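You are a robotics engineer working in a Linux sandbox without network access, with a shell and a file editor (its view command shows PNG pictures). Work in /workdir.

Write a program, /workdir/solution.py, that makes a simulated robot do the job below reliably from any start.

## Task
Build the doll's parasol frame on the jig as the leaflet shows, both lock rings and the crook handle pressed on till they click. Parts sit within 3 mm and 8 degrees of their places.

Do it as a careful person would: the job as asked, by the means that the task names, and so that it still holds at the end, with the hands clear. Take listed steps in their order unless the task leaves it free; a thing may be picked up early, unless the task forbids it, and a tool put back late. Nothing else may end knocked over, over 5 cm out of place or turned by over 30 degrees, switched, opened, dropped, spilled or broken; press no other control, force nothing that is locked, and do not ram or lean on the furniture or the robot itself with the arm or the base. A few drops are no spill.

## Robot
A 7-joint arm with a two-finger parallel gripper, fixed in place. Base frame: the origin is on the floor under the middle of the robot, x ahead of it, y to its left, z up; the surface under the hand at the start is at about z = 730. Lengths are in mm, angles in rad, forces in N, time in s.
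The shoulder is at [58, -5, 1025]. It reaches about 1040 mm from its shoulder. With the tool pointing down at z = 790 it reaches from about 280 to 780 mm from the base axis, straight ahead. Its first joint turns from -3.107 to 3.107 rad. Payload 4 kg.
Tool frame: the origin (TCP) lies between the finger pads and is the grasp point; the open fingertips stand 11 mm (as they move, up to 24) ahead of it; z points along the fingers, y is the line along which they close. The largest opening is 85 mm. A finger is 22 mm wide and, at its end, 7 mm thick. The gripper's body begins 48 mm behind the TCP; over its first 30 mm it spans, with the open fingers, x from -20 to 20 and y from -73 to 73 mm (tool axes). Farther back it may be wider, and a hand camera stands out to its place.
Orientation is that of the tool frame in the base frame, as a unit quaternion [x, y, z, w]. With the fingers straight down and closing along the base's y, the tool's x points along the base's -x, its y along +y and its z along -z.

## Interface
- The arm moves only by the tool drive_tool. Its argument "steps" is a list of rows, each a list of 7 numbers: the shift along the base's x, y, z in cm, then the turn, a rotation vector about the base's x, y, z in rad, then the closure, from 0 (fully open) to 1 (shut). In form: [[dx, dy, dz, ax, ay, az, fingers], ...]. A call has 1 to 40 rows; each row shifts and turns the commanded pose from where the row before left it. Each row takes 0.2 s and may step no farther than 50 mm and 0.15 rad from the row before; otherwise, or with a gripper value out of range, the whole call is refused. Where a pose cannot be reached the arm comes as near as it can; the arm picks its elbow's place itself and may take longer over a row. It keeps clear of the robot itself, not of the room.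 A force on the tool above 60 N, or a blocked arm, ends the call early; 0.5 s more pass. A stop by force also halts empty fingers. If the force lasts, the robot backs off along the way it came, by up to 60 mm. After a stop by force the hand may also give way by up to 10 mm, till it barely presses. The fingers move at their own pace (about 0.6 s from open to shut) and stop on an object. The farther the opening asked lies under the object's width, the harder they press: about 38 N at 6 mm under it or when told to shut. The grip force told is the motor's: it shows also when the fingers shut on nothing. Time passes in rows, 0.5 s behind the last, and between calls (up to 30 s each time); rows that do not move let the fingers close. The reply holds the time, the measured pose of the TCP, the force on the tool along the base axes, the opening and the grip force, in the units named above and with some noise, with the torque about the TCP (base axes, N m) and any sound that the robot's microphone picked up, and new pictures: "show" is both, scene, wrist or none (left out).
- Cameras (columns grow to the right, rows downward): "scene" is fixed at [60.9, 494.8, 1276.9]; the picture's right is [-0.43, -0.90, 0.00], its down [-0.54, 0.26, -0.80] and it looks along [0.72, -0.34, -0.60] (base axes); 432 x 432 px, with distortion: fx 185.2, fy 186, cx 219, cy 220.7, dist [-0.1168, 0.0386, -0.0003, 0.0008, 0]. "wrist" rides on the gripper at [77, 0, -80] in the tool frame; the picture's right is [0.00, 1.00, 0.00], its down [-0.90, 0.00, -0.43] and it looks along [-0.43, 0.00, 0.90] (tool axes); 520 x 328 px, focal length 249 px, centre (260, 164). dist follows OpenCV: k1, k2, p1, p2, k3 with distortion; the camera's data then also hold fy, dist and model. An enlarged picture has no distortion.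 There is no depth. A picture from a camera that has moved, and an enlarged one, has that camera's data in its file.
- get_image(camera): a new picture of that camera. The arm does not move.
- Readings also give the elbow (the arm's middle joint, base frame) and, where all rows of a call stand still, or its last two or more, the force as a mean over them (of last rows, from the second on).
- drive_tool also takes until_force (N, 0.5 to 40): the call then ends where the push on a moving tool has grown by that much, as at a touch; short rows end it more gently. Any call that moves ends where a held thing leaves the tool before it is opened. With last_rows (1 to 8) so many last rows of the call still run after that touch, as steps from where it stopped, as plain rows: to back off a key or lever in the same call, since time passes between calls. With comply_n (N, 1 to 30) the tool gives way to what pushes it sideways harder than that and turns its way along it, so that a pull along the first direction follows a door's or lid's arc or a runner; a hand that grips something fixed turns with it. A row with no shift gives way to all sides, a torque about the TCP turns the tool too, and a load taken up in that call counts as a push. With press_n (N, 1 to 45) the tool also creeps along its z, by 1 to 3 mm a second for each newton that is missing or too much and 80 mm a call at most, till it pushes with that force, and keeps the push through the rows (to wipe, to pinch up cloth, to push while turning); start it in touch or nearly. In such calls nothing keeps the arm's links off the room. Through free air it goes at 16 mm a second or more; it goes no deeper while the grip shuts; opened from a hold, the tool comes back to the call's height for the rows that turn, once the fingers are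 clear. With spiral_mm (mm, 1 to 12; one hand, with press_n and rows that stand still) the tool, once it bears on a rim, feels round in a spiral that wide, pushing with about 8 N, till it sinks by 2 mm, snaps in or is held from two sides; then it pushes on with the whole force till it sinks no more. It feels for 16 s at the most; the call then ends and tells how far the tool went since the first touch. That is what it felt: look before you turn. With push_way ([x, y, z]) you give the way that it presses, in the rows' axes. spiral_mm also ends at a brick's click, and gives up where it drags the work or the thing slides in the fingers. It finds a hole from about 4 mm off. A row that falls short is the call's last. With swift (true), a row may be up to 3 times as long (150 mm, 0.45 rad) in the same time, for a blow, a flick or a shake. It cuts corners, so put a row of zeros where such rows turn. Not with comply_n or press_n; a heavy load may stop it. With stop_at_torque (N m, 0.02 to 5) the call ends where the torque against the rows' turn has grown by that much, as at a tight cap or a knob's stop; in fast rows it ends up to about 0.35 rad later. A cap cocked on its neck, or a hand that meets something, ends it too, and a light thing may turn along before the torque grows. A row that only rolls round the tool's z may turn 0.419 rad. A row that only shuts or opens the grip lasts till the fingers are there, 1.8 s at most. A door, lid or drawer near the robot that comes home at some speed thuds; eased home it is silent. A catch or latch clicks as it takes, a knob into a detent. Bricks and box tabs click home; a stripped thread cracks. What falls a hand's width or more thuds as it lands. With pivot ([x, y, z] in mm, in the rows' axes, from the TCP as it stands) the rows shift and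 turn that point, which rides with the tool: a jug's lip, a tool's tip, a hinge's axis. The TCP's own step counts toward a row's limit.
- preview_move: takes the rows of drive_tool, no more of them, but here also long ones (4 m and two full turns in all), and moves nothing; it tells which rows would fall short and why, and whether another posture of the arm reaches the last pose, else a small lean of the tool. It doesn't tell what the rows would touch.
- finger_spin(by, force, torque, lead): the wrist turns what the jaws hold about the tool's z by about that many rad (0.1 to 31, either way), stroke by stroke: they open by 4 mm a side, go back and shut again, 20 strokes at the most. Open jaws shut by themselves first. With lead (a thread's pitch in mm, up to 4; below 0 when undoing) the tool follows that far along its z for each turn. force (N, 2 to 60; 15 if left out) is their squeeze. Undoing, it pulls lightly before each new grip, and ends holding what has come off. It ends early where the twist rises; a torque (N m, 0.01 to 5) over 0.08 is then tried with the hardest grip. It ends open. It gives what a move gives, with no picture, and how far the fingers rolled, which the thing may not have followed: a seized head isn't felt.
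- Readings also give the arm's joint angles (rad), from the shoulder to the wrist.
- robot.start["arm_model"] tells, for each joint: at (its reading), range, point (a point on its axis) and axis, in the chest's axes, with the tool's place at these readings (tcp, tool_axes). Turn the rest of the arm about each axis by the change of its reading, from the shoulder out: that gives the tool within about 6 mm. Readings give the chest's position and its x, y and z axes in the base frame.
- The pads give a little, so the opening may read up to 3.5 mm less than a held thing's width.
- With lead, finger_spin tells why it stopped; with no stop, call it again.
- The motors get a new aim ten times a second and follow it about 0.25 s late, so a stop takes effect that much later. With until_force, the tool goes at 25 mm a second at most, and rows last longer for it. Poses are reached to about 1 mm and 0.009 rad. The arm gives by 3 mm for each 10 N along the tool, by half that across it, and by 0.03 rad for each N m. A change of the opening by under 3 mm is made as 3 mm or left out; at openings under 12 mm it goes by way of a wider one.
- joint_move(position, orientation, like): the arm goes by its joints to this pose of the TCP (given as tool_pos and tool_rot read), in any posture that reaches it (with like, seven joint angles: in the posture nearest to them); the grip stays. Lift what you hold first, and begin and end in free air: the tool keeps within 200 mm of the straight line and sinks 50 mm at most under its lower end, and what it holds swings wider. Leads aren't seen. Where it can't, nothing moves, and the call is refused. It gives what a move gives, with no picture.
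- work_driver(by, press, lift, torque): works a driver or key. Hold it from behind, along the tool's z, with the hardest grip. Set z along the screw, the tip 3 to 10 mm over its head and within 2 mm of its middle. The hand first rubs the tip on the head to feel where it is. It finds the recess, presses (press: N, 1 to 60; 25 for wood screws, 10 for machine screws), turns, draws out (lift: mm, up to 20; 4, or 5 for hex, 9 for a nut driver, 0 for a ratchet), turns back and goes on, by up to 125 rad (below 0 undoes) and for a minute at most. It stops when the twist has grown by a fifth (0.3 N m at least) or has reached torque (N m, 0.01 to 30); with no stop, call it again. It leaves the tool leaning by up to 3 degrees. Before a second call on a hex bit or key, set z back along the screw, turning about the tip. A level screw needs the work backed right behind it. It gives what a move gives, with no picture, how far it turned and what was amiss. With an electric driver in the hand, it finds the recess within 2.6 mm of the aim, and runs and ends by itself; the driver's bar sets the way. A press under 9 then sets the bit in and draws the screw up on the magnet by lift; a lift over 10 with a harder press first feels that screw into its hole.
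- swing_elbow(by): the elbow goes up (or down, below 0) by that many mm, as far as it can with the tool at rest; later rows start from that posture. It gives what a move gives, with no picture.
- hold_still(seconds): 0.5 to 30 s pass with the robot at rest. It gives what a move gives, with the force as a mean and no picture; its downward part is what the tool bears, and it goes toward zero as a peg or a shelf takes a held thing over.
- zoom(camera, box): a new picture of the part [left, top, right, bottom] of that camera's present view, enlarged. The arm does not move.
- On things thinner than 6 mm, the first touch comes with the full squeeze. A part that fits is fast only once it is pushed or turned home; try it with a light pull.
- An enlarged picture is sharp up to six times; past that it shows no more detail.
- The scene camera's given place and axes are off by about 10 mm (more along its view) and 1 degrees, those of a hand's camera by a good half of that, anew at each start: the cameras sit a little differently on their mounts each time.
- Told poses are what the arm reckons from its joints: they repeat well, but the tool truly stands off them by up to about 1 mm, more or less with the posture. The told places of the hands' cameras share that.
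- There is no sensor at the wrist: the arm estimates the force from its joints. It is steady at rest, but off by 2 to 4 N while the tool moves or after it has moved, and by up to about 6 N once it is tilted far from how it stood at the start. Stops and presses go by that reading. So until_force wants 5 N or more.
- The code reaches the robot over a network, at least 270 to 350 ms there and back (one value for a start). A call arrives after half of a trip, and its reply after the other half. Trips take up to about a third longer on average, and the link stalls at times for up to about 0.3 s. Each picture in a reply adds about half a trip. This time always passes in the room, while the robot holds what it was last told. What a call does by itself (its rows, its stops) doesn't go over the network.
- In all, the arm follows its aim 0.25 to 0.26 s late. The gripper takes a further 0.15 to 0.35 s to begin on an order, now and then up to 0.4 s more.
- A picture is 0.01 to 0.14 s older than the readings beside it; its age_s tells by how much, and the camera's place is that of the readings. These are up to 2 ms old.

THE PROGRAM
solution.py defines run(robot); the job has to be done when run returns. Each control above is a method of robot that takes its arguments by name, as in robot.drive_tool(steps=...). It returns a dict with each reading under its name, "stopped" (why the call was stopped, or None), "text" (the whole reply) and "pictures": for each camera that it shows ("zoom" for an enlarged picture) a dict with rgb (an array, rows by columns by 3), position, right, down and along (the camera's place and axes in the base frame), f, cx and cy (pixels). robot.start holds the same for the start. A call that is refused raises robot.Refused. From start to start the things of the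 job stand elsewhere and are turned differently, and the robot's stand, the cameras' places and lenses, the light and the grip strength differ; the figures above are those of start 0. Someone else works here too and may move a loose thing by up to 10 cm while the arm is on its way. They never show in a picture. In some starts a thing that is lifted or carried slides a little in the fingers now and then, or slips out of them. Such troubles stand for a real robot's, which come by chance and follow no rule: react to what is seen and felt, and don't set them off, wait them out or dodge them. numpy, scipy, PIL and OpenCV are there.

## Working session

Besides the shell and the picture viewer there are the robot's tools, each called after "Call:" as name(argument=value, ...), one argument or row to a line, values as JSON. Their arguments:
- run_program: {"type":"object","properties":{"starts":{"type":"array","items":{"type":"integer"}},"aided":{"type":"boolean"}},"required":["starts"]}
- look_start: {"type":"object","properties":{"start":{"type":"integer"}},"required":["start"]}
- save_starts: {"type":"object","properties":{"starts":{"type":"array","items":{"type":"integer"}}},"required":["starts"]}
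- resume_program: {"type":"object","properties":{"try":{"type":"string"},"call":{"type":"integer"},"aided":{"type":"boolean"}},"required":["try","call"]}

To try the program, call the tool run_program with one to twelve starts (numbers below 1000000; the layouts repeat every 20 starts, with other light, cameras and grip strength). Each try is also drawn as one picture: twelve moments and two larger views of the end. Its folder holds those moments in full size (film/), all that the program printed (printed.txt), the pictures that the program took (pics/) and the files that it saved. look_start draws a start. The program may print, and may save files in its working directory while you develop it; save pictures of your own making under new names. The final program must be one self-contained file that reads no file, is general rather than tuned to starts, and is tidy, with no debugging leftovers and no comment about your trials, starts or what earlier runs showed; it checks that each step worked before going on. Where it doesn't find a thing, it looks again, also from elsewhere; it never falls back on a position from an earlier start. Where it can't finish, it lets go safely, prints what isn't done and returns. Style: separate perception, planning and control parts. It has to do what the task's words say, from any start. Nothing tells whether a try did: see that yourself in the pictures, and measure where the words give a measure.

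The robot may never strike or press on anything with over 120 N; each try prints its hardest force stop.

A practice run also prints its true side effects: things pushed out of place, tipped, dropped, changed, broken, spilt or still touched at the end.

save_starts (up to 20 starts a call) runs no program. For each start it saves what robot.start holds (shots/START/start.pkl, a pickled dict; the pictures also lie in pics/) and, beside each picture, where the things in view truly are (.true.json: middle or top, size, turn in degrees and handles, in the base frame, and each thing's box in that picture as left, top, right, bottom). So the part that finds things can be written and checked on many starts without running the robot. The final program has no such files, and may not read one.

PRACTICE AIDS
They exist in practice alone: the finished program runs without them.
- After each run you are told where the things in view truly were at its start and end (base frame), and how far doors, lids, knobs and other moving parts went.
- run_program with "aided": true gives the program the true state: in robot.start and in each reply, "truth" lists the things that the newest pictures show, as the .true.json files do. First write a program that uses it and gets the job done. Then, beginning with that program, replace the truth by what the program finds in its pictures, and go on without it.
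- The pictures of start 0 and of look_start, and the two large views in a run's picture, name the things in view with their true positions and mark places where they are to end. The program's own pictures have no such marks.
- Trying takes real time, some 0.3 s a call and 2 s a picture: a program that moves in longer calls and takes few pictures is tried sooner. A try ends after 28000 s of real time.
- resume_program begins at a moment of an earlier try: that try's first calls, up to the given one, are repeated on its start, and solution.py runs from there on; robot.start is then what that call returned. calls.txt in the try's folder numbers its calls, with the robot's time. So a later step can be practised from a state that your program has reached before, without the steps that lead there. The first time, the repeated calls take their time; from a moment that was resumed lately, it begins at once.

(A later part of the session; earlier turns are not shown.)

```bash
cd /workdir; cat src/60_job.py
```

```text
# ======================================================================================
# Control: taking and placing parts
# ======================================================================================

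LOCAL_SLACK = (0.5, 0.5, 0.3, 0, 0, 0)
TOUCH, LIGHT_TOUCH = 8.0, 5.0
ARM_STIFFNESS = 1.8
REST_HEIGHT = 25.0


class Handler(Scout):
    """Takes parts, measures how they sit in the hand, and sets them down."""

    def __init__(self, arm):
        super().__init__(arm)
        self.grip = None

    def lose(self, part, reason):
        """Forgets where the part is."""
        self.forget(part)
        return Setback(f"the {part.kind.name} {reason}")

    def check_hold(self):
        if self.held and self.arm.opening < max(self.grip.width - 4, 0.5 * self.grip.width):
            raise self.lose(self.held, "slipped out of the fingers")

    def take(self, part, way):
        """Grips the part and gets it out from where it lies."""
        arm, grip = self.arm, way.grip
        arm.ask_opening(grip.opening)
        self.travel(way.path)
        part.pose = way.pose
        if not follow_up(part, arm.picture(apply(part.pose, part.shape.corners), 8), self.things()):
            raise self.lose(part, "isn't where it was")
        if apart(part.kind, part.pose, way.pose) > 4.5:
            self.recheck(part)
            raise Setback(f"the {part.kind.name} has shifted")
        hover, tool = approach(raised(part.pose @ grip.pose, -grip.sink))
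        arm.move(hover, 10)
        if arm.drive(along([hover, tool], 5)[1:] + [tool], until_force=TOUCH) and gap(arm.pose, tool)[0] > 2 + 2 * grip.sink:
            self.withdraw()
            raise self.lose(part, "or something near it was in the fingers' way")
        arm.set_opening(0)
        grip = min(filter(None, (grip, grip.settled)), key=lambda option: abs(option.width - arm.opening))
        if abs(arm.opening - grip.width + 0.3) > 1.1 + 0.04 * grip.width:
            arm.set_opening(way.grip.opening)
            self.withdraw()
            raise self.lose(part, "doesn't sit in the fingers as it should")
        part.pose, part.in_hand, self.grip = inverse(grip.pose), True, grip
        for pose in shifted(arm.aim, way.exit)[1:]:
            arm.move(pose, 10)

    def drag(self, part):
        """Drags a part that can't be gripped to where there is more room, and sees how it lies there."""
        arm, way = self.arm, plan_drag(part, self.things(part), self.arm.joints, self.chart)
        if way is None:
            raise self.lose(part, "lies where it can't be gripped")
        hover, start, end = way.path
        arm.ask_opening(0)
        self.travel(way.path)
        arm.drive(along([hover, raised(start, -3)], 4)[1:], until_force=LIGHT_TOUCH)
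        arm.drive(along([arm.aim, end @ inverse(start) @ arm.aim], 4), press_n=LIGHT_TOUCH, push_way=[0, 0, -1], until_force=2 * TOUCH)
        arm.aim = arm.pose
        self.withdraw()
        part.pose = way.pose
        self.find_again(part, "isn't where it was dragged to")

    def find_again(self, part, reason):
        setback = self.lose(part, reason)
        if not self.identify(part.kind, apply(part.pose, part.kind.marks)):
            raise setback

    def sight(self, marks=()):
        """Measures how the part sits in the hand. Returns the jig as the same picture shows it."""
        part = self.held
        view = self.arm.picture(np.vstack([apply(self.arm.aim @ part.pose, part.shape.corners), *marks]), 4)
        follow_in_hand(part, view, self.things(), self.grip.width)
        jig = Body(JIG.shape, self.jig.pose, LOCAL_SLACK)
        fit([view], [part, jig], self.things(self.jig), 1.2 * view.scale_at(view.tool[:3, 3]))
        return jig

    def way_down(self, poses, height):
        """How to lower the held part, as it now sits in the hand, into one of the poses."""
        grip = Grip(inverse(self.held.pose), self.grip.width, 0, self.grip.play)
        return way_to_leave(poses, height, grip, Obstacles(self.things()), self.arm.joints)

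    def lower(self, tool, tight=(), past=2.0):
        """Goes straight down past a tool pose until it feels a touch. Returns how high above the pose it ended."""
        heights = [self.arm.aim[2, 3] - tool[2, 3]]
        self.arm.move(raised(tool, heights[0]), 10)
        self.check_hold()
        while heights[-1] > -past:
            slow = any(-2 < heights[-1] - level < 6 for level in (*tight, 0))
            heights.append(max(heights[-1] - (1.3 if slow else 5), -past))
        self.arm.drive([raised(tool, height) for height in heights[1:]], until_force=TOUCH)
        self.check_hold()
        return self.arm.pose[2, 3] - tool[2, 3]

    def release(self, tool, pose):
        """Opens the fingers at this tool pose, where the part has the given pose, and draws them off."""
        part = self.held
        self.arm.drive(along([self.arm.aim, tool], 5)[1:] + [tool])
        self.arm.set_opening(self.grip.opening)
        part.pose, part.in_hand = pose, False

    def withdraw(self):
        self.arm.move(approach(self.arm.aim)[0], 15)

    def resting_places(self, part):
        return resting_places(part.kind, self.chart, self.fixtures, self.things(part))

    def set_down(self, preferred=()):
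        """Sets the held part down where it can be taken anew, and sees how it has come to lie."""
        part = self.held
        for poses, _ in itertools.chain(preferred, self.resting_places(part)):
            way = self.way_down(part.kind.with_twins(poses), REST_HEIGHT)
            if way:
                break
        else:
            self.let_go()
            raise Setback(f"the {part.kind.name} had no good place to rest")
        self.travel(way.path)
        self.sight()
        tool = way.pose @ inverse(part.pose)
        self.release(raised(tool, max(self.lower(tool), 0)), way.pose)
        self.withdraw()
        if min(tilt_of(way.pose @ twin) for twin in part.kind.twins) > 5 * DEG:
            self.find_again(part, "isn't where it was set down")

    def let_go(self):
        """Lays whatever the fingers hold on the bare table."""
        arm = self.arm
        places = next(iter(free_places(self.chart, self.things(), 50)), None)
        if places is None:
            raise Setback("there is no room on the table")
        tools = [raised(place, 28) @ tool_axes(0) for place in places]
        tool = min(tools, key=lambda tool: easiest_posture(tool, arm.joints)[0])
        self.travel([raised(tool, 90), tool])
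        arm.drive(along([arm.aim, tool], 4)[1:], until_force=TOUCH)
        arm.set_opening(arm.opening + 15)
        self.last_seen = arm.pose[:3, 3]
        if self.held:
            self.forget(self.held)
        self.withdraw()


# ======================================================================================
# The job
# ======================================================================================

ATTEMPTS = 8
DITHER = ((0, 0), (0, 0), (-1, 0), (1, 0), (0, 1), (0, -1))


@dataclass(eq=False)
class Step:
    """A part's place on the jig: how high above it the part is lined up, at which heights its way down
    gets tight, whether it must be pressed home till it clicks, and along how many ribs it may point."""
    kind: Kind
    place: np.ndarray
    height: float
    tight: tuple = ()
    clicks: bool = False
    directions: int = 1

    @property
    def leeway(self):
        """How far above its place the part may stop and yet get there, by a press or by its own weight."""
        return 4.5 if self.clicks or isinstance(self.kind, Rod) else 2.5


def on_stick(kind, z, tight, gap_above=7.0, **manner):
    return Step(kind, shift(z=z), STICK_TOP + gap_above - z, tuple(level - z for level in tight), **manner)


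def spokes(kind, z, slope):
    return [Step(kind, turn_z(k * SIXTH) @ shift(PIN_RADIUS, 0, z) @ turn_y(slope), 22.0, (7,)) for k in range(6)]


LEAFLET_STEPS = [
    on_stick(NOTCH, 34, (200, 170)),
    *spokes(RIB, 44.5, 0.3 * DEG),
    on_stick(RING, 48.5, (58,), clicks=True),
    on_stick(SLEEVE, 58, (200, 170)),
    on_stick(RUNNER, 80, (200, 170)),
    *spokes(STRETCHER, 90.5, 28 * DEG),
    on_stick(RING, 94.5, (124,), clicks=True),
    on_stick(CUP, 160, (190,)),
    on_stick(COLLAR, 173, (200,), gap_above=14),
    on_stick(CROOK, 184, (200,), gap_above=20, clicks=True, directions=6),
]


class Builder(Handler):
    """Works through the leaflet's steps."""

    @property
    def left(self):
        return [step for step in LEAFLET_STEPS if step not in self.done]

    def loose(self, kind):
        """The parts of a kind that are still to be placed; first those that have strayed, as they may be in the way."""
        parts = [part for part in self.parts if part.kind is kind and part not in self.done.values()]
        return sorted(parts, key=lambda part: (not part.stray, norm(part.middle[:2] - SHOULDER[:2])))

    def goals(self, step):
        """The poses in which a part fills the step's place, that of the leaflet first. A rod's pin follows its hub's slot."""
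        goal = self.jig.pose @ step.place
        if isinstance(step.kind, Rod):
            hub = next(part for part in self.done.values() if part.kind is (NOTCH if step.kind is RIB else RUNNER))
            aside = PIN_RADIUS * wrap(yaw_of(hub.pose) - yaw_of(goal), SIXTH)
            goal = goal @ shift(y=aside) @ turn_z(-aside / (118 if step.kind is RIB else 84))
        return [goal @ turn_z(k * SIXTH) @ twin for k in range(step.directions) for twin in step.kind.twins]

    def fetch(self, step):
        """Takes a part for the step with a grip that lets it be put in its place, by way of other grips if need be."""
        for _ in range(5):
            parts = self.loose(step.kind)
            if not parts:
                raise Setback(f"no {step.kind.name} is to be seen")
            for part, play in itertools.product(parts, (12, 6)):
                pickup = Pickup(part, self.things(part), self.arm.joints, play)
                way = pickup.way_to(self.goals(step), step.height, lambda grip: grip.settled is None)
                if way:
                    return self.take(part, way)
                if self.shift_for_new_grip(pickup):
                    break
            else:
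                self.drag(parts[0])
        raise Setback(f"no good grip on the {step.kind.name} was found")

    def shift_for_new_grip(self, pickup):
        for poses, suits in self.resting_places(pickup.part):
            way = pickup.way_to(pickup.part.kind.with_twins(poses), REST_HEIGHT, suits)
            if way:
                self.take(pickup.part, way)
                self.set_down([(poses, suits)])
                return True
        return False

    def put(self, step):
        """Lines the held part up over its place and seats it there."""
        part, tracked = self.held, False
        marks = circle(140, 40, 6) if isinstance(step.kind, Rod) else circle(6, STICK_TOP - 12, 4)
        for dither in DITHER:
            goals = self.goals(step)
            way = self.way_down(goals[:len(part.kind.twins)], step.height) or self.way_down(goals, step.height)
            if way is None:
                break
            self.travel(way.path)
            jig = self.sight([apply(self.jig.pose, marks)])
            offset = jig.pose @ inverse(self.jig.pose)
            tool = offset @ way.pose @ shift(*dither) @ inverse(part.pose)
            off, askew = gap(tool, way.path[1])
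            if tracked or (jig.score > FIXTURE_SCORE and gap(jig.pose, self.jig.pose)[0] < 1.7):
                if off > 4 or askew > 3 * DEG:
                    continue
                if self.seat(step, tool, way.pose):
                    return self.check_place(step, offset)
                self.arm.move(raised(tool, step.height), 10)
            if not tracked:
                self.track_jig()
                tracked = True
        self.set_down()
        raise Setback(f"the {part.kind.name} wouldn't go into its place")

    def seat(self, step, tool, pose):
        """Lowers the held part into its place, presses it home if it has to click, and lets it go there."""
        part = self.held
        self.arm.sounds.clear()
        above = self.lower(tool, step.tight)
        if above > step.leeway or (step.clicks and not self.press(tool)):
            return False
        self.release(tool if step.clicks else raised(tool, max(above - 0.5, 0)), pose)
        self.done[step] = part
        self.withdraw()
        return True

    def press(self, tool):
        """Pushes down, harder each time, until there is a click or the part sits as low as it would after one."""
        arm = self.arm
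        for force in (27, 34, 40):
            if not arm.clicked:
                arm.drive([raised(tool, -depth) for depth in np.arange(1, force / ARM_STIFFNESS + 3, 1.5)], until_force=force)
                arm.drive(along([arm.aim, tool], 5)[1:] + [tool])
        if not arm.clicked:
            self.check_hold()
        return arm.clicked or (arm.pose[2, 3] < tool[2, 3] + 0.8 and arm.reply["force"][2] < 3)

    def check_place(self, step, offset):
        part = self.done[step]
        there, pose = self.shows([self.arm.picture(apply(part.pose, part.shape.corners))], part, offset @ part.pose)
        if not (there or step.clicks or self.recheck(part)):
            raise Setback(f"the {part.kind.name} didn't stay in its place")
        if there and part.kind.turns > 1:
            part.pose = part.pose @ turn_z(wrap(yaw_of(pose) - yaw_of(part.pose)))

    def finish_in_place(self, step):
        """Sees whether parts have got to their places already, and presses a lock ring home that lies over its own."""
        if not step.clicks:
            for other, part in itertools.product(self.left, self.loose(step.kind)):
                if other.kind is step.kind and apart(part.kind, part.pose, self.goals(other)[0]) < 3:
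                    self.done[other] = part
        elif step.kind is RING:
            goals = self.goals(step)
            for part in [part for part in self.loose(RING) if apart(RING, part.pose, goals[0]) < 12]:
                way = Pickup(part, self.things(part), self.arm.joints).way_to([part.pose @ twin for twin in RING.twins], 0)
                if way:
                    self.take(part, replace(way, exit=()))
                    pose = min(goals, key=lambda goal: gap(goal, way.pose)[1])
                    self.seat(step, pose @ way.grip.pose, pose)

    def inspect(self):
        """Makes sure that the rods which a lock ring is about to hold are all in their places."""
        step = self.left[0]
        self.review(self.track_jig())
        if self.left[0] is not step:
            raise Setback(f"a {self.left[0].kind.name} is out of its place")

    def advance(self):
        """Does the first step that isn't done."""
        if not self.left:
            return
        step = self.left[0]
        if not self.held and step.kind is RING:
            self.inspect()
        if not self.held:
            self.finish_in_place(step)
        if step not in self.done:
            if not self.held:
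                self.fetch(step)
            self.put(step)

    def look_in_place(self):
        """Sees whether a missing rod has fallen into the place that it was meant for."""
        for step in self.left[:1]:
            if isinstance(step.kind, Rod) and step.kind in self.missing():
                self.admit(self.examine(Part(step.kind.shape, self.goals(step)[0], kind=step.kind), True))

    def recover(self):
        """Gets clear after a setback, and finds what has gone missing."""
        arm = self.arm
        with contextlib.suppress(Setback):
            self.check_hold()
        if arm.aim[2, 3] < TABLE_Z + 300:
            arm.move(raised(arm.aim, 30), 10)
        if self.parts and not self.held:
            if arm.asked_opening == 0 and arm.opening > 1.5:
                self.let_go()
            if self.last_seen is not None and norm((self.last_seen - self.jig.pose[:3, 3])[:2]) < 220:
                self.track_jig()
                self.look_in_place()
            self.find_missing(self.last_seen)

    def persist(self, action):
        """Does something; after a setback, recovers and tries it again."""
        for attempt in range(ATTEMPTS):
            try:
                if attempt:
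                    self.recover()
                return action()
            except Setback as setback:
                reason = setback
                print(f"Setback: {reason}")
        raise Impasse(reason)

    def build(self):
        self.persist(self.survey)
        for _ in range(2 * len(LEAFLET_STEPS)):
            self.persist(self.advance)

    def stand_clear(self):
        """Empties the hand and takes it away from all things."""
        with contextlib.suppress(Setback):
            self.check_hold()
        with contextlib.suppress(Setback):
            if self.held:
                self.let_go()
        with contextlib.suppress(Setback):
            self.arm.move(raised(self.arm.aim, 60))


def run(robot):
    builder = Builder(Arm(robot))
    try:
        builder.build()
    except Exception as reason:
        print(f"Stopped: {reason}")
    builder.stand_clear()
    print("Not done: " + ", ".join(step.kind.name for step in builder.left) if builder.left else "The frame is built.")
```

```bash
cd /workdir; cat src/55_scout.py
```

```text
# ======================================================================================
# Control: looking round
# ======================================================================================

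KIT = {NOTCH: 1, RUNNER: 1, CUP: 1, RING: 2, SLEEVE: 1, COLLAR: 1, CROOK: 1, RIB: 6, STRETCHER: 6}
WORKSPACE = (np.array([300.0, 200.0]), 850, 5)


class Scout:
    """Moves the hand's camera about, and keeps what is known of the things."""

    def __init__(self, arm):
        self.arm = arm
        self.fixtures, self.parts = {}, []
        self.chart, self.overviews = None, 0
        self.done, self.last_seen = {}, None

    @property
    def held(self):
        return next((part for part in self.parts if part.in_hand), None)

    @property
    def jig(self):
        return self.fixtures[JIG]

    def things(self, without=None):
        return [body for body in [*self.fixtures.values(), *self.parts] if body is not without and not body.in_hand]

    def carried(self):
        opening = self.arm.opening if self.held else max(self.arm.opening, self.arm.asked_opening)
        return hand_bodies(opening) + [self.held] * (self.held is not None)

    def travel(self, work):
        """Goes round all known things to the first of these tool poses, in a posture fit for them all."""
        arm, obstacles = self.arm, Obstacles(self.things())
        for allowed, rise in ((130, 0), (30, 0), (30, 60)):
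            clear = way_out(arm.aim, obstacles, self.carried())
            clear = raised(clear, rise * (clear[2, 3] < TABLE_Z + 300))
            if clear[2, 3] > arm.aim[2, 3] + 1:
                arm.move(clear, 10)
            arm.centre_elbow(allowed)
            route = RoutePlanner(arm.aim, arm.joints, work, obstacles, self.carried(), self.chart).best()
            if route:
                return arm.follow(route)
        raise Setback("there is no free route")

    def look(self, points, distance, elevation, side=None, avoid=(), margin=6.0):
        """Goes to see the points from a free viewpoint."""
        points = np.atleast_2d(points)
        middle = (points.min(0) + points.max(0)) / 2
        pose = plan_view(middle, distance, elevation, Obstacles(self.things()), self.arm.joints, self.carried(), side, avoid)
        if pose is None:
            raise Setback("there is no free viewpoint")
        self.travel([pose])
        return self.arm.picture(points, margin)

    def look_round(self, points, distance, elevations, margin, shunned=()):
        """Views of the points from different sides, and if possible not from the shunned ones."""
        views, middle = [], np.atleast_2d(points).mean(0)
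        for elevation in elevations:
            taken = [bearing(view.eye - middle) for view in views]
            views.append(self.look(points, distance, elevation * DEG, avoid=[*taken, *shunned], margin=margin))
        return views

    def overview(self):
        """Charts the table from a fan of high viewpoints, each time from other ones."""
        if not self.held:
            self.arm.ask_opening(MAX_OPENING)
        wider, radius = 12 * (self.overviews % 4), (540, 470, 600)[self.overviews % 3]
        self.overviews += 1
        sides = np.arange(-42 - wider, 110 + wider, 25) * DEG
        if self.chart is not None and JIG in self.fixtures:
            table = self.chart.places[self.chart.table > 0]
            sides = [side for side in sides if norm(table - 600 * heading(side)[:2]).min() < 60]
        if bearing(self.arm.aim[:3, 3]) > np.mean(sides):
            sides = sides[::-1]
        views = []
        for side in sides:
            self.travel([shift(*(radius * heading(side) + (TABLE_Z + 420) * UP)) @ tool_axes(side + np.pi / 2, -25 * DEG)])
            views.append(self.arm.picture())
        self.arm.lens.balance(views)
        self.chart = Chart(views, *WORKSPACE)

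    def survey(self):
        """Finds the fixtures and all parts."""
        for attempt in range(4):
            self.overview()
            found = {fixture: self.chart.find_fixture(fixture) for fixture in FIXTURES}
            found = {fixture: Body(fixture.shape, pose) for fixture, (score, pose) in found.items() if score > FIXTURE_SCORE}
            if len(found) == len(FIXTURES) or (attempt and {JIG, BOARD, RACK} <= set(found)):
                break
        else:
            raise Impasse("the jig, the board or the rack is nowhere to be seen")
        self.fixtures, self.parts = found, []
        views = self.calibrate()
        for fixture in (BOARD, RACK):
            views.append(self.measure(fixture))
            self.parts += [Part(kind.shape, found[fixture].pose @ place, kind=kind) for kind, place in fixture.holds]
        if LEAFLET in found:
            found[LEAFLET].slack = (12, 20, 0, 0, 0, 0.04)
            fit(self.chart.views, [found[LEAFLET]], reach=10)
        self.jig.pose = self.jig.pose @ turn_z(SIXTH * round(wrap(yaw_of(found[BOARD].pose) - yaw_of(self.jig.pose)) / SIXTH))
        self.chart = Chart(self.chart.views + views, *WORKSPACE)
        self.search(self.chart, 2)
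        for _ in range(2):
            self.find_missing()

    def calibrate(self):
        """Finds the jig's exact pose, and how the camera truly sits on the hand."""
        self.jig.slack, lens_slack = (6, 6, 0, 0, 0, 0.04), [6, 6, 10, 0.012, 0.012, 0.012]
        fit(self.chart.views, [self.jig], reach=7, lens_slack=lens_slack, wobble=0.4)
        centre = apply(self.jig.pose, [0, 0, 110])
        views = [self.look(centre, distance, elevation * DEG, bearing(centre) + turned, margin=200)
                 for turned, distance, elevation in ((-2, 200, 52), (-0.9, 290, 62), (0.4, 190, 72), (1.9, 200, 48))]
        fit(views, [self.jig], reach=10, lens_slack=lens_slack, wobble=0.4)
        if self.jig.score < FIXTURE_SCORE:
            raise Setback("the jig doesn't look as it should")
        return views

    def measure(self, fixture):
        """Finds the exact pose of the board or the rack, and which way round it stands with its load of parts."""
        body = self.fixtures[fixture]
        slab = Body(Shape().prism(fixture.patch, 0, fixture.level), body.pose, (6, 6, 0, 0, 0, 0.04))
        fit(self.chart.views, [slab], self.things(body), 6)
        loaded = Body(Shape().add(fixture.shape, np.eye(4)), slab.pose, (2, 2, 0, 0, 0, 0.01))
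        for kind, place in fixture.holds:
            loaded.shape.add(kind.shape, place)
        view = self.look(apply(slab.pose, fixture.patch), 330, 80 * DEG, margin=50)
        best_fit([view], loaded, [slab.pose, slab.pose @ turn_z(np.pi)], self.things(body), 4)
        body.pose = loaded.pose
        return view

    def track_jig(self):
        """Looks at the jig and follows it, with all that is on it, if it has been pushed. Returns views lined up with it."""
        views = self.look_round(apply(self.jig.pose, [0, 0, 50]), 250, (68, 68), 150)
        others = [*self.things(self.jig), *filter(None, [self.held])]
        seen = Body(JIG.shape, self.jig.pose, (5, 5, 0, 0, 0, 0.04))
        fit(views, [seen], others, 8, wobble=0.3)
        if seen.score < FIXTURE_SCORE:
            pose = Chart(views, self.jig.pose[:3, 3], 330, 4).find_fixture(JIG)[1]
            seen.pose = pose @ turn_z(SIXTH * round(wrap(yaw_of(self.jig.pose) - yaw_of(pose)) / SIXTH))
            fit(views, [seen], others, 8, wobble=0.3)
        if seen.score < FIXTURE_SCORE:
            raise Setback("the jig isn't to be seen")
        if np.max(np.divide(gap(seen.pose, self.jig.pose), (1.1, 0.008))) > 1:
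            motion = seen.pose @ inverse(self.jig.pose)
            for body in (self.jig, *self.done.values()):
                body.pose = motion @ body.pose
        fit(views, [Body(JIG.shape, self.jig.pose)], others, 3, wobble=0.7)
        return views

    def missing(self):
        return [kind for kind, count in KIT.items() for _ in range(count - sum(part.kind is kind for part in self.parts))]

    def forget(self, part):
        self.last_seen = apply(self.arm.pose @ part.pose if part.in_hand else part.pose, part.kind.middle)
        self.parts.remove(part)
        self.done = {step: other for step, other in self.done.items() if other is not part}

    def find_missing(self, near=None):
        """Finds the parts whose places aren't known: first round a given place, then all over the table."""
        if near is not None and self.missing():
            near = np.r_[near[:2], TABLE_Z + 30]
            views = self.look_round(near, 270, (70, 66, 66), 300)
            self.review(views)
            self.search(Chart(views, near, 260, 3), 2, near)
        if self.missing():
            self.overview()
            self.search(self.chart, min(self.overviews, 4), near)

    def search(self, chart, tries, near=None):
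        """Looks closely at the places where the chart shows the colours of missing parts."""
        for kind in self.missing():
            known = self.parts + [body for fixture, body in self.fixtures.items() if fixture is LEAFLET]
            clues = [clues_in(view, kind, known, self.chart.table_in(view)) for view in chart.views]
            spots = chart.spots(kind, clues)
            if near is not None:
                spots.sort(key=lambda spot: -spot[0] / (1 + (norm(spot[1][:2] - near[:2]) / 300) ** 2))
            for _, place in spots[:tries]:
                if self.identify(kind, find_bar(kind, chart.views, clues, place) if isinstance(kind, Rod) else place[None]):
                    break

    def look_closely(self, kind, points, margin, count, earlier=()):
        """Close views of a part at these points (its middle, or a rod's two ends), from other sides than the earlier ones."""
        shunned = [bearing(view.eye - points.mean(0)) for view in earlier]
        if isinstance(kind, Rod):
            shunned += [bearing(points[0] - points[1]), bearing(points[1] - points[0])]
            return self.look_round(points, 150 + 0.6 * kind.radius, (60, 60)[:count], margin, shunned)
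        return self.look_round(points, 150 + 1.5 * kind.radius, (70, 60)[-count:], 1.3 * kind.radius + margin, shunned)

    def identify(self, kind, points):
        """Looks closely at these points; if such a part lies there, it is added to the known ones."""
        try:
            views = self.look_closely(kind, points, 22, 2)
            part = locate(kind, views, points.mean(0), self.things())
            if part:
                views += self.look_closely(kind, apply(part.pose, kind.marks), 16, 1, views)
                part = polish(part, views, self.things())
        except Setback:
            return False
        return self.admit(part)

    def admit(self, part):
        """Adds a part that has been seen to the known ones, unless it is one of them."""
        if part is None or any(other.kind is part.kind and apart(part.kind, part.pose, other.pose) < 3 for other in self.parts):
            return False
        self.parts.append(replace(part, stray=True))
        return True

    def unsecured(self):
        """The parts that a knock may shift: the loose ones, and the rods that no lock ring holds yet."""
        rings = sum(step.kind is RING for step in self.done)
        return [part for part in self.parts if part not in self.done.values() or part.kind in (RIB, STRETCHER)[rings:]]

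    def shows(self, views, part, pose):
        """Whether the views show the part in this pose. Also gives the pose in which it fits them best."""
        kind = part.kind
        seen = Part(part.shape, pose, slack_for(kind, (1, 1, 1.5, 0.02, 0.6 / kind.radius, 1.2 / kind.radius)), kind=kind)
        return judge(seen, views, self.things(part), 2) > kind.agreement and apart(kind, seen.pose, pose) < 3.5, seen.pose

    def review(self, views):
        """Looks closely at the unsecured parts that these views don't show where they are thought to be."""
        for part in self.unsecured():
            points = apply(part.pose, part.kind.paint[0][1])
            good = [view for view in views if view.scale_at(part.middle) > 0.7
                    and np.mean(view.frames(view.project(points)) & ~view.hidden(points, self.things(part))) > 0.6]
            if good and not self.shows(good, part, part.pose)[0]:
                self.recheck(part)

    def examine(self, part, likely):
        """The part as close views show it at or near its pose, if they do. A likely pose is kept unless they speak against it."""
        views = self.look_closely(part.kind, apply(part.pose, part.kind.marks), 16, 2)
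        return part if likely and self.shows(views, part, part.pose)[0] else polish(part, views, self.things(part))

    def recheck(self, part):
        """Tells whether close views show a part in its known pose. If not, it is taken for loose or for missing."""
        seen = self.examine(part, part in self.done.values())
        if seen and apart(part.kind, seen.pose, part.pose) < 3.5:
            return True
        self.forget(part)
        self.admit(seen)
        return False
```

```bash
cd /workdir; cat src/45_handling.py
```

```text
# ======================================================================================
# Planning: grips, the ways to and from the parts' places, and viewpoints
# ======================================================================================

HOVER, LIFT_OFF = 38.0, 3.0
STEEPEST = 62 * DEG
PAD_ROOM, BULK_ROOM = 0.6, 3.0


@dataclass
class Way:
    """How the hand takes or leaves a part that has this pose: its path down, the posture that it needs,
    and the shifts by which it gets the part out."""
    grip: Grip
    pose: np.ndarray
    path: list
    joints: np.ndarray
    cost: float
    exit: tuple = ()


def easiest_posture(tool, joints):
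    """What it costs to hold the tool at this pose, coming from these joints, and the posture for it."""
    options = postures(tool) if tool[2, 2] < -np.cos(STEEPEST) else []
    if not len(options):
        return UNUSABLE, joints
    costs = strain(options, *forward(options)) + 0.2 * np.abs(options - joints).max(1)
    return costs.min(), options[costs.argmin()]


def crowding(obstacles, path, opening):
    """What it costs to pass this near to the things around."""
    pads, bulk = hand_bodies(opening)
    poses = along(path, 6)[::-1]
    if obstacles.room_on(poses, [pads], 2, PAD_ROOM) < PAD_ROOM:
        return UNUSABLE
    room = obstacles.room_on(poses, [bulk], 14, BULK_ROOM)
    return UNUSABLE if room < BULK_ROOM else ((14 - room) / 8) ** 2


def cheapest(ways, extra_cost):
    """The best usable way; extra_cost is slow, and is asked only about ways that may still win."""
    best = None
    for way in sorted(ways, key=lambda way: way.cost):
        if way.cost >= (UNUSABLE if best is None else best.cost - 0.3):
            break
        way.cost += extra_cost(way)
        if way.cost < (UNUSABLE if best is None else best.cost):
            best = way
    return best


def approach(tool):
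    """The path down to a grip, along the pads' faces."""
    across = tool[:3, 1]
    return [shift(*(HOVER * unit(UP - across * across[2]))) @ tool, tool]


def ways_at(poses, grip, joints, path_to):
    for pose in poses:
        tool = pose @ grip.pose
        cost, posture = easiest_posture(tool, joints)
        if cost < UNUSABLE:
            yield Way(grip, pose, path_to(tool), posture, cost + 6 * tool[2, 1] ** 2)


def way_to_leave(poses, height, grip, others, joints):
    """The best way to lower a part, held with this grip, from that height into one of the poses."""
    def extra_cost(way):
        opened = crowding(others, approach(way.path[1]), grip.opening)
        if opened >= UNUSABLE or work_strain(way.path) >= UNUSABLE:
            return UNUSABLE
        return max(opened, crowding(others, way.path, grip.width))

    return cheapest(ways_at(poses, grip, joints, lambda tool: [raised(tool, height), tool]), extra_cost)


def shifted(pose, shifts):
    return [pose] + [shift(*step) @ pose for step in shifts]


def snag(part, obstacles, shifts):
    """How much deeper than at first a part gets into other things as it goes by these shifts."""
    itself = [Body(part.shape, np.eye(4))]
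    start = raised(part.pose, LIFT_OFF)
    return max(obstacles.room_on([start], itself, 0) - obstacles.room_on(along(shifted(start, shifts), 4), itself, 0), 0)


def exits(part, obstacles):
    """The ways out for a part, with their costs: straight up or, if something lies over it, after a slide."""
    ways = [(snag(part, obstacles, [80 * UP]), 0, (HOVER * UP,))]
    if ways[0][0] > 0.7:
        slides = [length * heading(angle) for length in (8, 18, 32, 50) for angle in np.arange(0, 360, 30) * DEG]
        slides += [side * length * part.pose[:3, 0] for length in (15, 35, 60) for side in (1, -1) if side * part.pose[2, 0] > -0.1]
        ways += [(snag(part, obstacles, [slide, slide + 80 * UP]), 1 + norm(slide) / 25,
                  (LIFT_OFF * UP, LIFT_OFF * UP + slide, HOVER * UP + slide)) for slide in slides]
    return sorted(((3 * depth + cost, shifts) for depth, cost, shifts in ways), key=lambda way: way[0])[:6]


class Pickup:
    """The ways to take a part from among the other things, worked out as they are needed."""

    def __init__(self, part, others, joints, play=12.0):
        self.part, self.itself, self.others, self.joints = part, Obstacles([part]), Obstacles(others), joints
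        grips = [replace(grip, play=min(grip.play, play)) for grip in part.kind.grips_at(part.pose)]
        self.grips = sorted(grips, key=lambda grip: grip.cost)
        self.exits = exits(part, self.others)
        self.way_with = functools.cache(self._way_with)

    def _way_with(self, grip):
        def extra_cost(way):
            path = approach(raised(way.path[1], grip.sink))
            opened = crowding(self.others, path, grip.opening)
            if opened >= UNUSABLE or crowding(self.itself, way.path, grip.opening) >= UNUSABLE:
                return UNUSABLE
            for cost, way.exit in self.exits:
                shut = crowding(self.others, shifted(path[1], way.exit)[::-1], grip.width)
                if shut < UNUSABLE and cost < self.exits[0][0] + 3:
                    return max(opened, shut) + cost - self.exits[0][0] + UNUSABLE * (work_strain(way.path) >= UNUSABLE)
            return UNUSABLE

        kind, pose = self.part.kind, self.part.pose
        level = pose if kind.turns else pose @ turn_z(bearing(pose[2]))
        poses = [pose] if isinstance(kind, Rod) else [level @ twin for twin in kind.twins]
        return cheapest(ways_at(poses, grip, self.joints, approach), extra_cost)

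    def way_to(self, poses, height, suits=None):
        """The way to take the part, with a grip that suits, so that it can be lowered into one of the poses."""
        best, least, misses = None, UNUSABLE, 0
        levels = np.unique(np.round([pose[2] for pose in poses], 3).reshape(-1, 4), axis=0)
        for grip in filter(suits, self.grips):
            if grip.cost > least - 1.5 or misses > 40:
                break
            slants, pads = levels @ grip.pose[:, 2], apply(grip.pose, pads_shape(round(grip.opening)).corners)
            lowest = (pads @ levels[:, :3].T + levels[:, 3]).min(0)
            if not np.any((slants < -np.cos(STEEPEST)) & (lowest > TABLE_Z + PAD_ROOM)):
                continue
            take = self.way_with(grip)
            leave = take and way_to_leave(poses, height, grip, self.others, take.joints)
            misses += take is not None and leave is None and len(poses) > 2
            if leave and grip.cost + take.cost + leave.cost < least:
                best, least = take, grip.cost + take.cost + leave.cost
        return best


def roomier(part, obstacles, chart):
    """The level shifts, with their costs, by which a part can slide to where taller things leave it more room."""
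    points = apply(part.pose, skin(part.shape))
    tall = KDTree(obstacles.points[obstacles.points[:, 2] > points[:, 2].min() + 3, :2])

    def cramp(step):
        middle = part.middle + step
        return (np.sqrt(np.mean(np.maximum(40 - tall.query((points + step)[:, :2])[0], 0) ** 2)) / 2 + norm(step) / 40
                + max(90 - chart.inland(middle[None])[0], 0) / 8 + max(abs(norm((middle - SHOULDER)[:2]) - 490) - 150, 0) / 12)

    steps = [length * heading(angle) for length in (14, 28, 45, 70) for angle in np.arange(0, 360, 15) * DEG]
    return list(itertools.islice(((cramp(step), step) for step in sorted(steps, key=cramp) if snag(part, obstacles, [step]) < 0.7), 8))


def plan_drag(part, others, joints, chart):
    """How the shut fingertips, pressed on a part, can drag it to where it has more room. The way's pose is where it ends."""
    obstacles, itself, points = Obstacles(others), Obstacles([part]), apply(part.pose, skin(part.shape))
    tops = [point for point, near in zip(points, KDTree(points[:, :2]).query_ball_point(points[:, :2], 12))
            if point[2] > points[near, 2].max() - 0.5]
    steps, ways = roomier(part, obstacles, chart), []
    for top, side, lean, aside in itertools.product(tops[::len(tops) // 8 + 1], np.arange(0, 360, 30) * DEG, (0, 25), (0, 4, -4)):
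        tool = shift(*top) @ tool_axes(side, lean * DEG) @ shift(-10 * np.sign(lean), aside, -fingertip(0))
        cost, posture = easiest_posture(tool, joints)
        if cost < UNUSABLE and crowding(obstacles, [raised(tool, -1)], 0) + crowding(itself, [raised(tool, 3)], 0) < UNUSABLE:
            cost += lean / 12 + abs(aside) / 4 + norm((top - part.middle)[:2]) / 30
            ways += [Way(None, shift(*step) @ part.pose, [raised(tool, HOVER), tool, shift(*step) @ tool], posture, cost + cramp)
                     for cramp, step in steps]

    def extra_cost(way):
        return crowding(obstacles, [*way.path, raised(way.path[-1], HOVER)], 0) + UNUSABLE * (work_strain(way.path) >= UNUSABLE)

    return cheapest(ways, extra_cost)


def free_places(chart, things, radius, half_length=0.0):
    """Sets of level poses, one for each yaw, that leave room on the bare table round a stretch of their x axes.
    They are well within reach and away from the table's edges; the first set is the best."""
    bare, places = chart.table.copy(), chart.places.reshape(-1, 2)
    for body in things:
        bare &= ~chart.footprint(apply(body.pose, body.shape.corners))
    rooms = cv2.distanceTransform(bare, cv2.DIST_L2, 5) * chart.cell
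    places = places[(rooms.ravel() > radius) & (norm(places - SHOULDER[:2]) < 720)]
    remote = np.maximum(norm(places - SHOULDER[:2]) - 520, 0) + 3 * np.maximum(100 - chart.inland(places), 0)
    sets = [[], [], []]
    for yaw in np.arange(0, 360, 30) * DEG:
        room = np.min([chart.read(rooms, places + x * heading(yaw)[:2]) for x in np.linspace(-half_length, half_length, 7)], 0)
        cost = remote + 3 * np.maximum(radius + 40 - room, 0) + UNUSABLE * (room < radius)
        for poses in sets:
            if cost.min(initial=UNUSABLE) < UNUSABLE:
                poses.append(level_pose([*places[cost.argmin()], TABLE_Z], yaw))
                cost[norm(places - poses[-1][:2, 3]) < 70] = UNUSABLE
    return list(filter(None, sets))


def overhangs(rod, slabs, things):
    """Poses in which a rod lies across a slab's edge with its plain end jutting out, rolled just so far that it
    falls upright when let go. Fingers that hold that end by the rod's top and bottom have room beside the slab."""
    poses, obstacles = [], Obstacles(things)
    bed = Shape().box((-8, rod.tip + 4), (-8, 8), (2, 25))
    for fixture, body in slabs:
        for start, end in zip(fixture.patch, np.roll(fixture.patch, -1, 0)):
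            for point in np.linspace(start, end, int(norm(end - start) / 10))[2:-2]:
                place = body.pose @ level_pose(point + fixture.level * UP, bearing(end - start) - np.pi / 2) @ shift(25 - rod.tip)
                if 300 < norm(apply(place, rod.middle)[:2] - SHOULDER[:2]) < 660 and obstacles.room(bed, place, 2) > 1:
                    poses += [place @ shift(rod.middle[0]) @ rod.resting(turn_x(roll * DEG)) for roll in (40, -40)]
    return poses


def resting_places(kind, chart, fixtures, things):
    """Sets of poses in which a part may be set down for a new grip, the more useful ones first.
    Each comes with a test of the grips that suit it, if not all do."""
    free = free_places(chart, things, 35, kind.radius) if isinstance(kind, Rod) else free_places(chart, things, kind.radius + 25)

    def on_table(attitudes, height=0.0):
        """A part that lies is easiest to set upright when its top points at the robot."""
        for places in free:
            poses = [raised(place, height) @ kind.resting(attitude) for place in places for attitude in attitudes]
            facing = [pose for pose in poses if pose[:2, 2] @ unit((SHOULDER - pose[:3, 3])[:2]) > 0.8]
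            yield from ((some, None) for some in (facing, poses) if some)

    if isinstance(kind, Rod):
        obstacles = Obstacles([thing for thing in things if isinstance(thing, Part)])
        lanes = [fixtures[RACK].pose @ place for held, place in RACK.holds if held is kind]
        lanes = [lane for lane in lanes if obstacles.room(kind.shape, lane, 5) > 4]
        for lane in sorted(lanes, key=lambda lane: norm(lane[:2, 3] - SHOULDER[:2]))[:3]:
            yield [lane], lambda grip: grip.settled is None
        yield from on_table([np.eye(4)], 2.0)
        slabs = [(fixture, fixtures[fixture]) for fixture in (BOARD, RACK)]
        yield overhangs(kind, slabs, things), lambda grip: grip.pose[0, 3] > kind.tip - 25
        yield from on_table([turn_x(roll * DEG) for roll in (90, -90, 135, -135)], 3.0)
    elif kind is CROOK:
        for height in (0.0, 6.0):
            yield from on_table([turn_x(np.pi / 2), turn_x(-np.pi / 2)], height)
        yield from on_table([turn_x(roll * DEG) @ turn_z(spin * DEG) for roll in (90, -90) for spin in (50, -50)], 4.0)
    else:
        safe_tilt = 0.6 * np.arctan2(kind.shape.corners[:, 0].max(), kind.middle[2])
        for tilt, height in ((0, 0.0), (0, 6.0), (safe_tilt, 5.0), (np.pi / 2, 0.0)):
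            yield from on_table([turn_y(-tilt), turn_x(tilt)][:1 + (kind.turns > 0 and tilt > 0)], height)


def viewpoint(point, distance, side, elevation):
    """The tool's pose that shows the point from that side, a little above the fingers."""
    eye = point + distance * (heading(side) * np.cos(elevation) + UP * np.sin(elevation))
    axes = tool_axes(side, 76 * DEG - elevation)
    return shift(*(eye - apply(axes, NOMINAL_MOUNT[:3, 3]))) @ axes


def plan_view(point, distance, elevation, obstacles, joints, carried, side=None, avoid=()):
    """A free viewpoint that the arm gets to easily: near the given side, and away from the sides to avoid."""
    ways = []
    for azimuth, slant, farther in itertools.product(np.arange(0, 360, 15) * DEG, (0, 15, -15), (1, 1.25, 1.6)):
        tool = viewpoint(point, farther * distance, azimuth, elevation + slant * DEG)
        cost = abs(slant) / 15 + 12 * (farther - 1) + sum(6 * max(0, 1 - abs(wrap(azimuth - other)) / 1.5) for other in avoid)
        ways.append(Way(None, tool, [tool], joints, cost + (0 if side is None else 4 * wrap(azimuth - side) ** 2)))

    def extra_cost(way):
        cost, eye = easiest_posture(way.pose, joints)[0], apply(way.pose, NOMINAL_MOUNT[:3, 3])
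        if cost >= UNUSABLE or obstacles.room_on(way.path, carried, 21, 20) < 20:
            return UNUSABLE
        sight = point + np.linspace(0.2, 1, 25)[:, None] * (eye - point)
        return cost + 1.5 * any(body.shape.clearance(apply(inverse(body.pose), sight), 15).min() < 12 for body in obstacles.bodies)

    best = cheapest(ways, extra_cost)
    return best and best.pose
```

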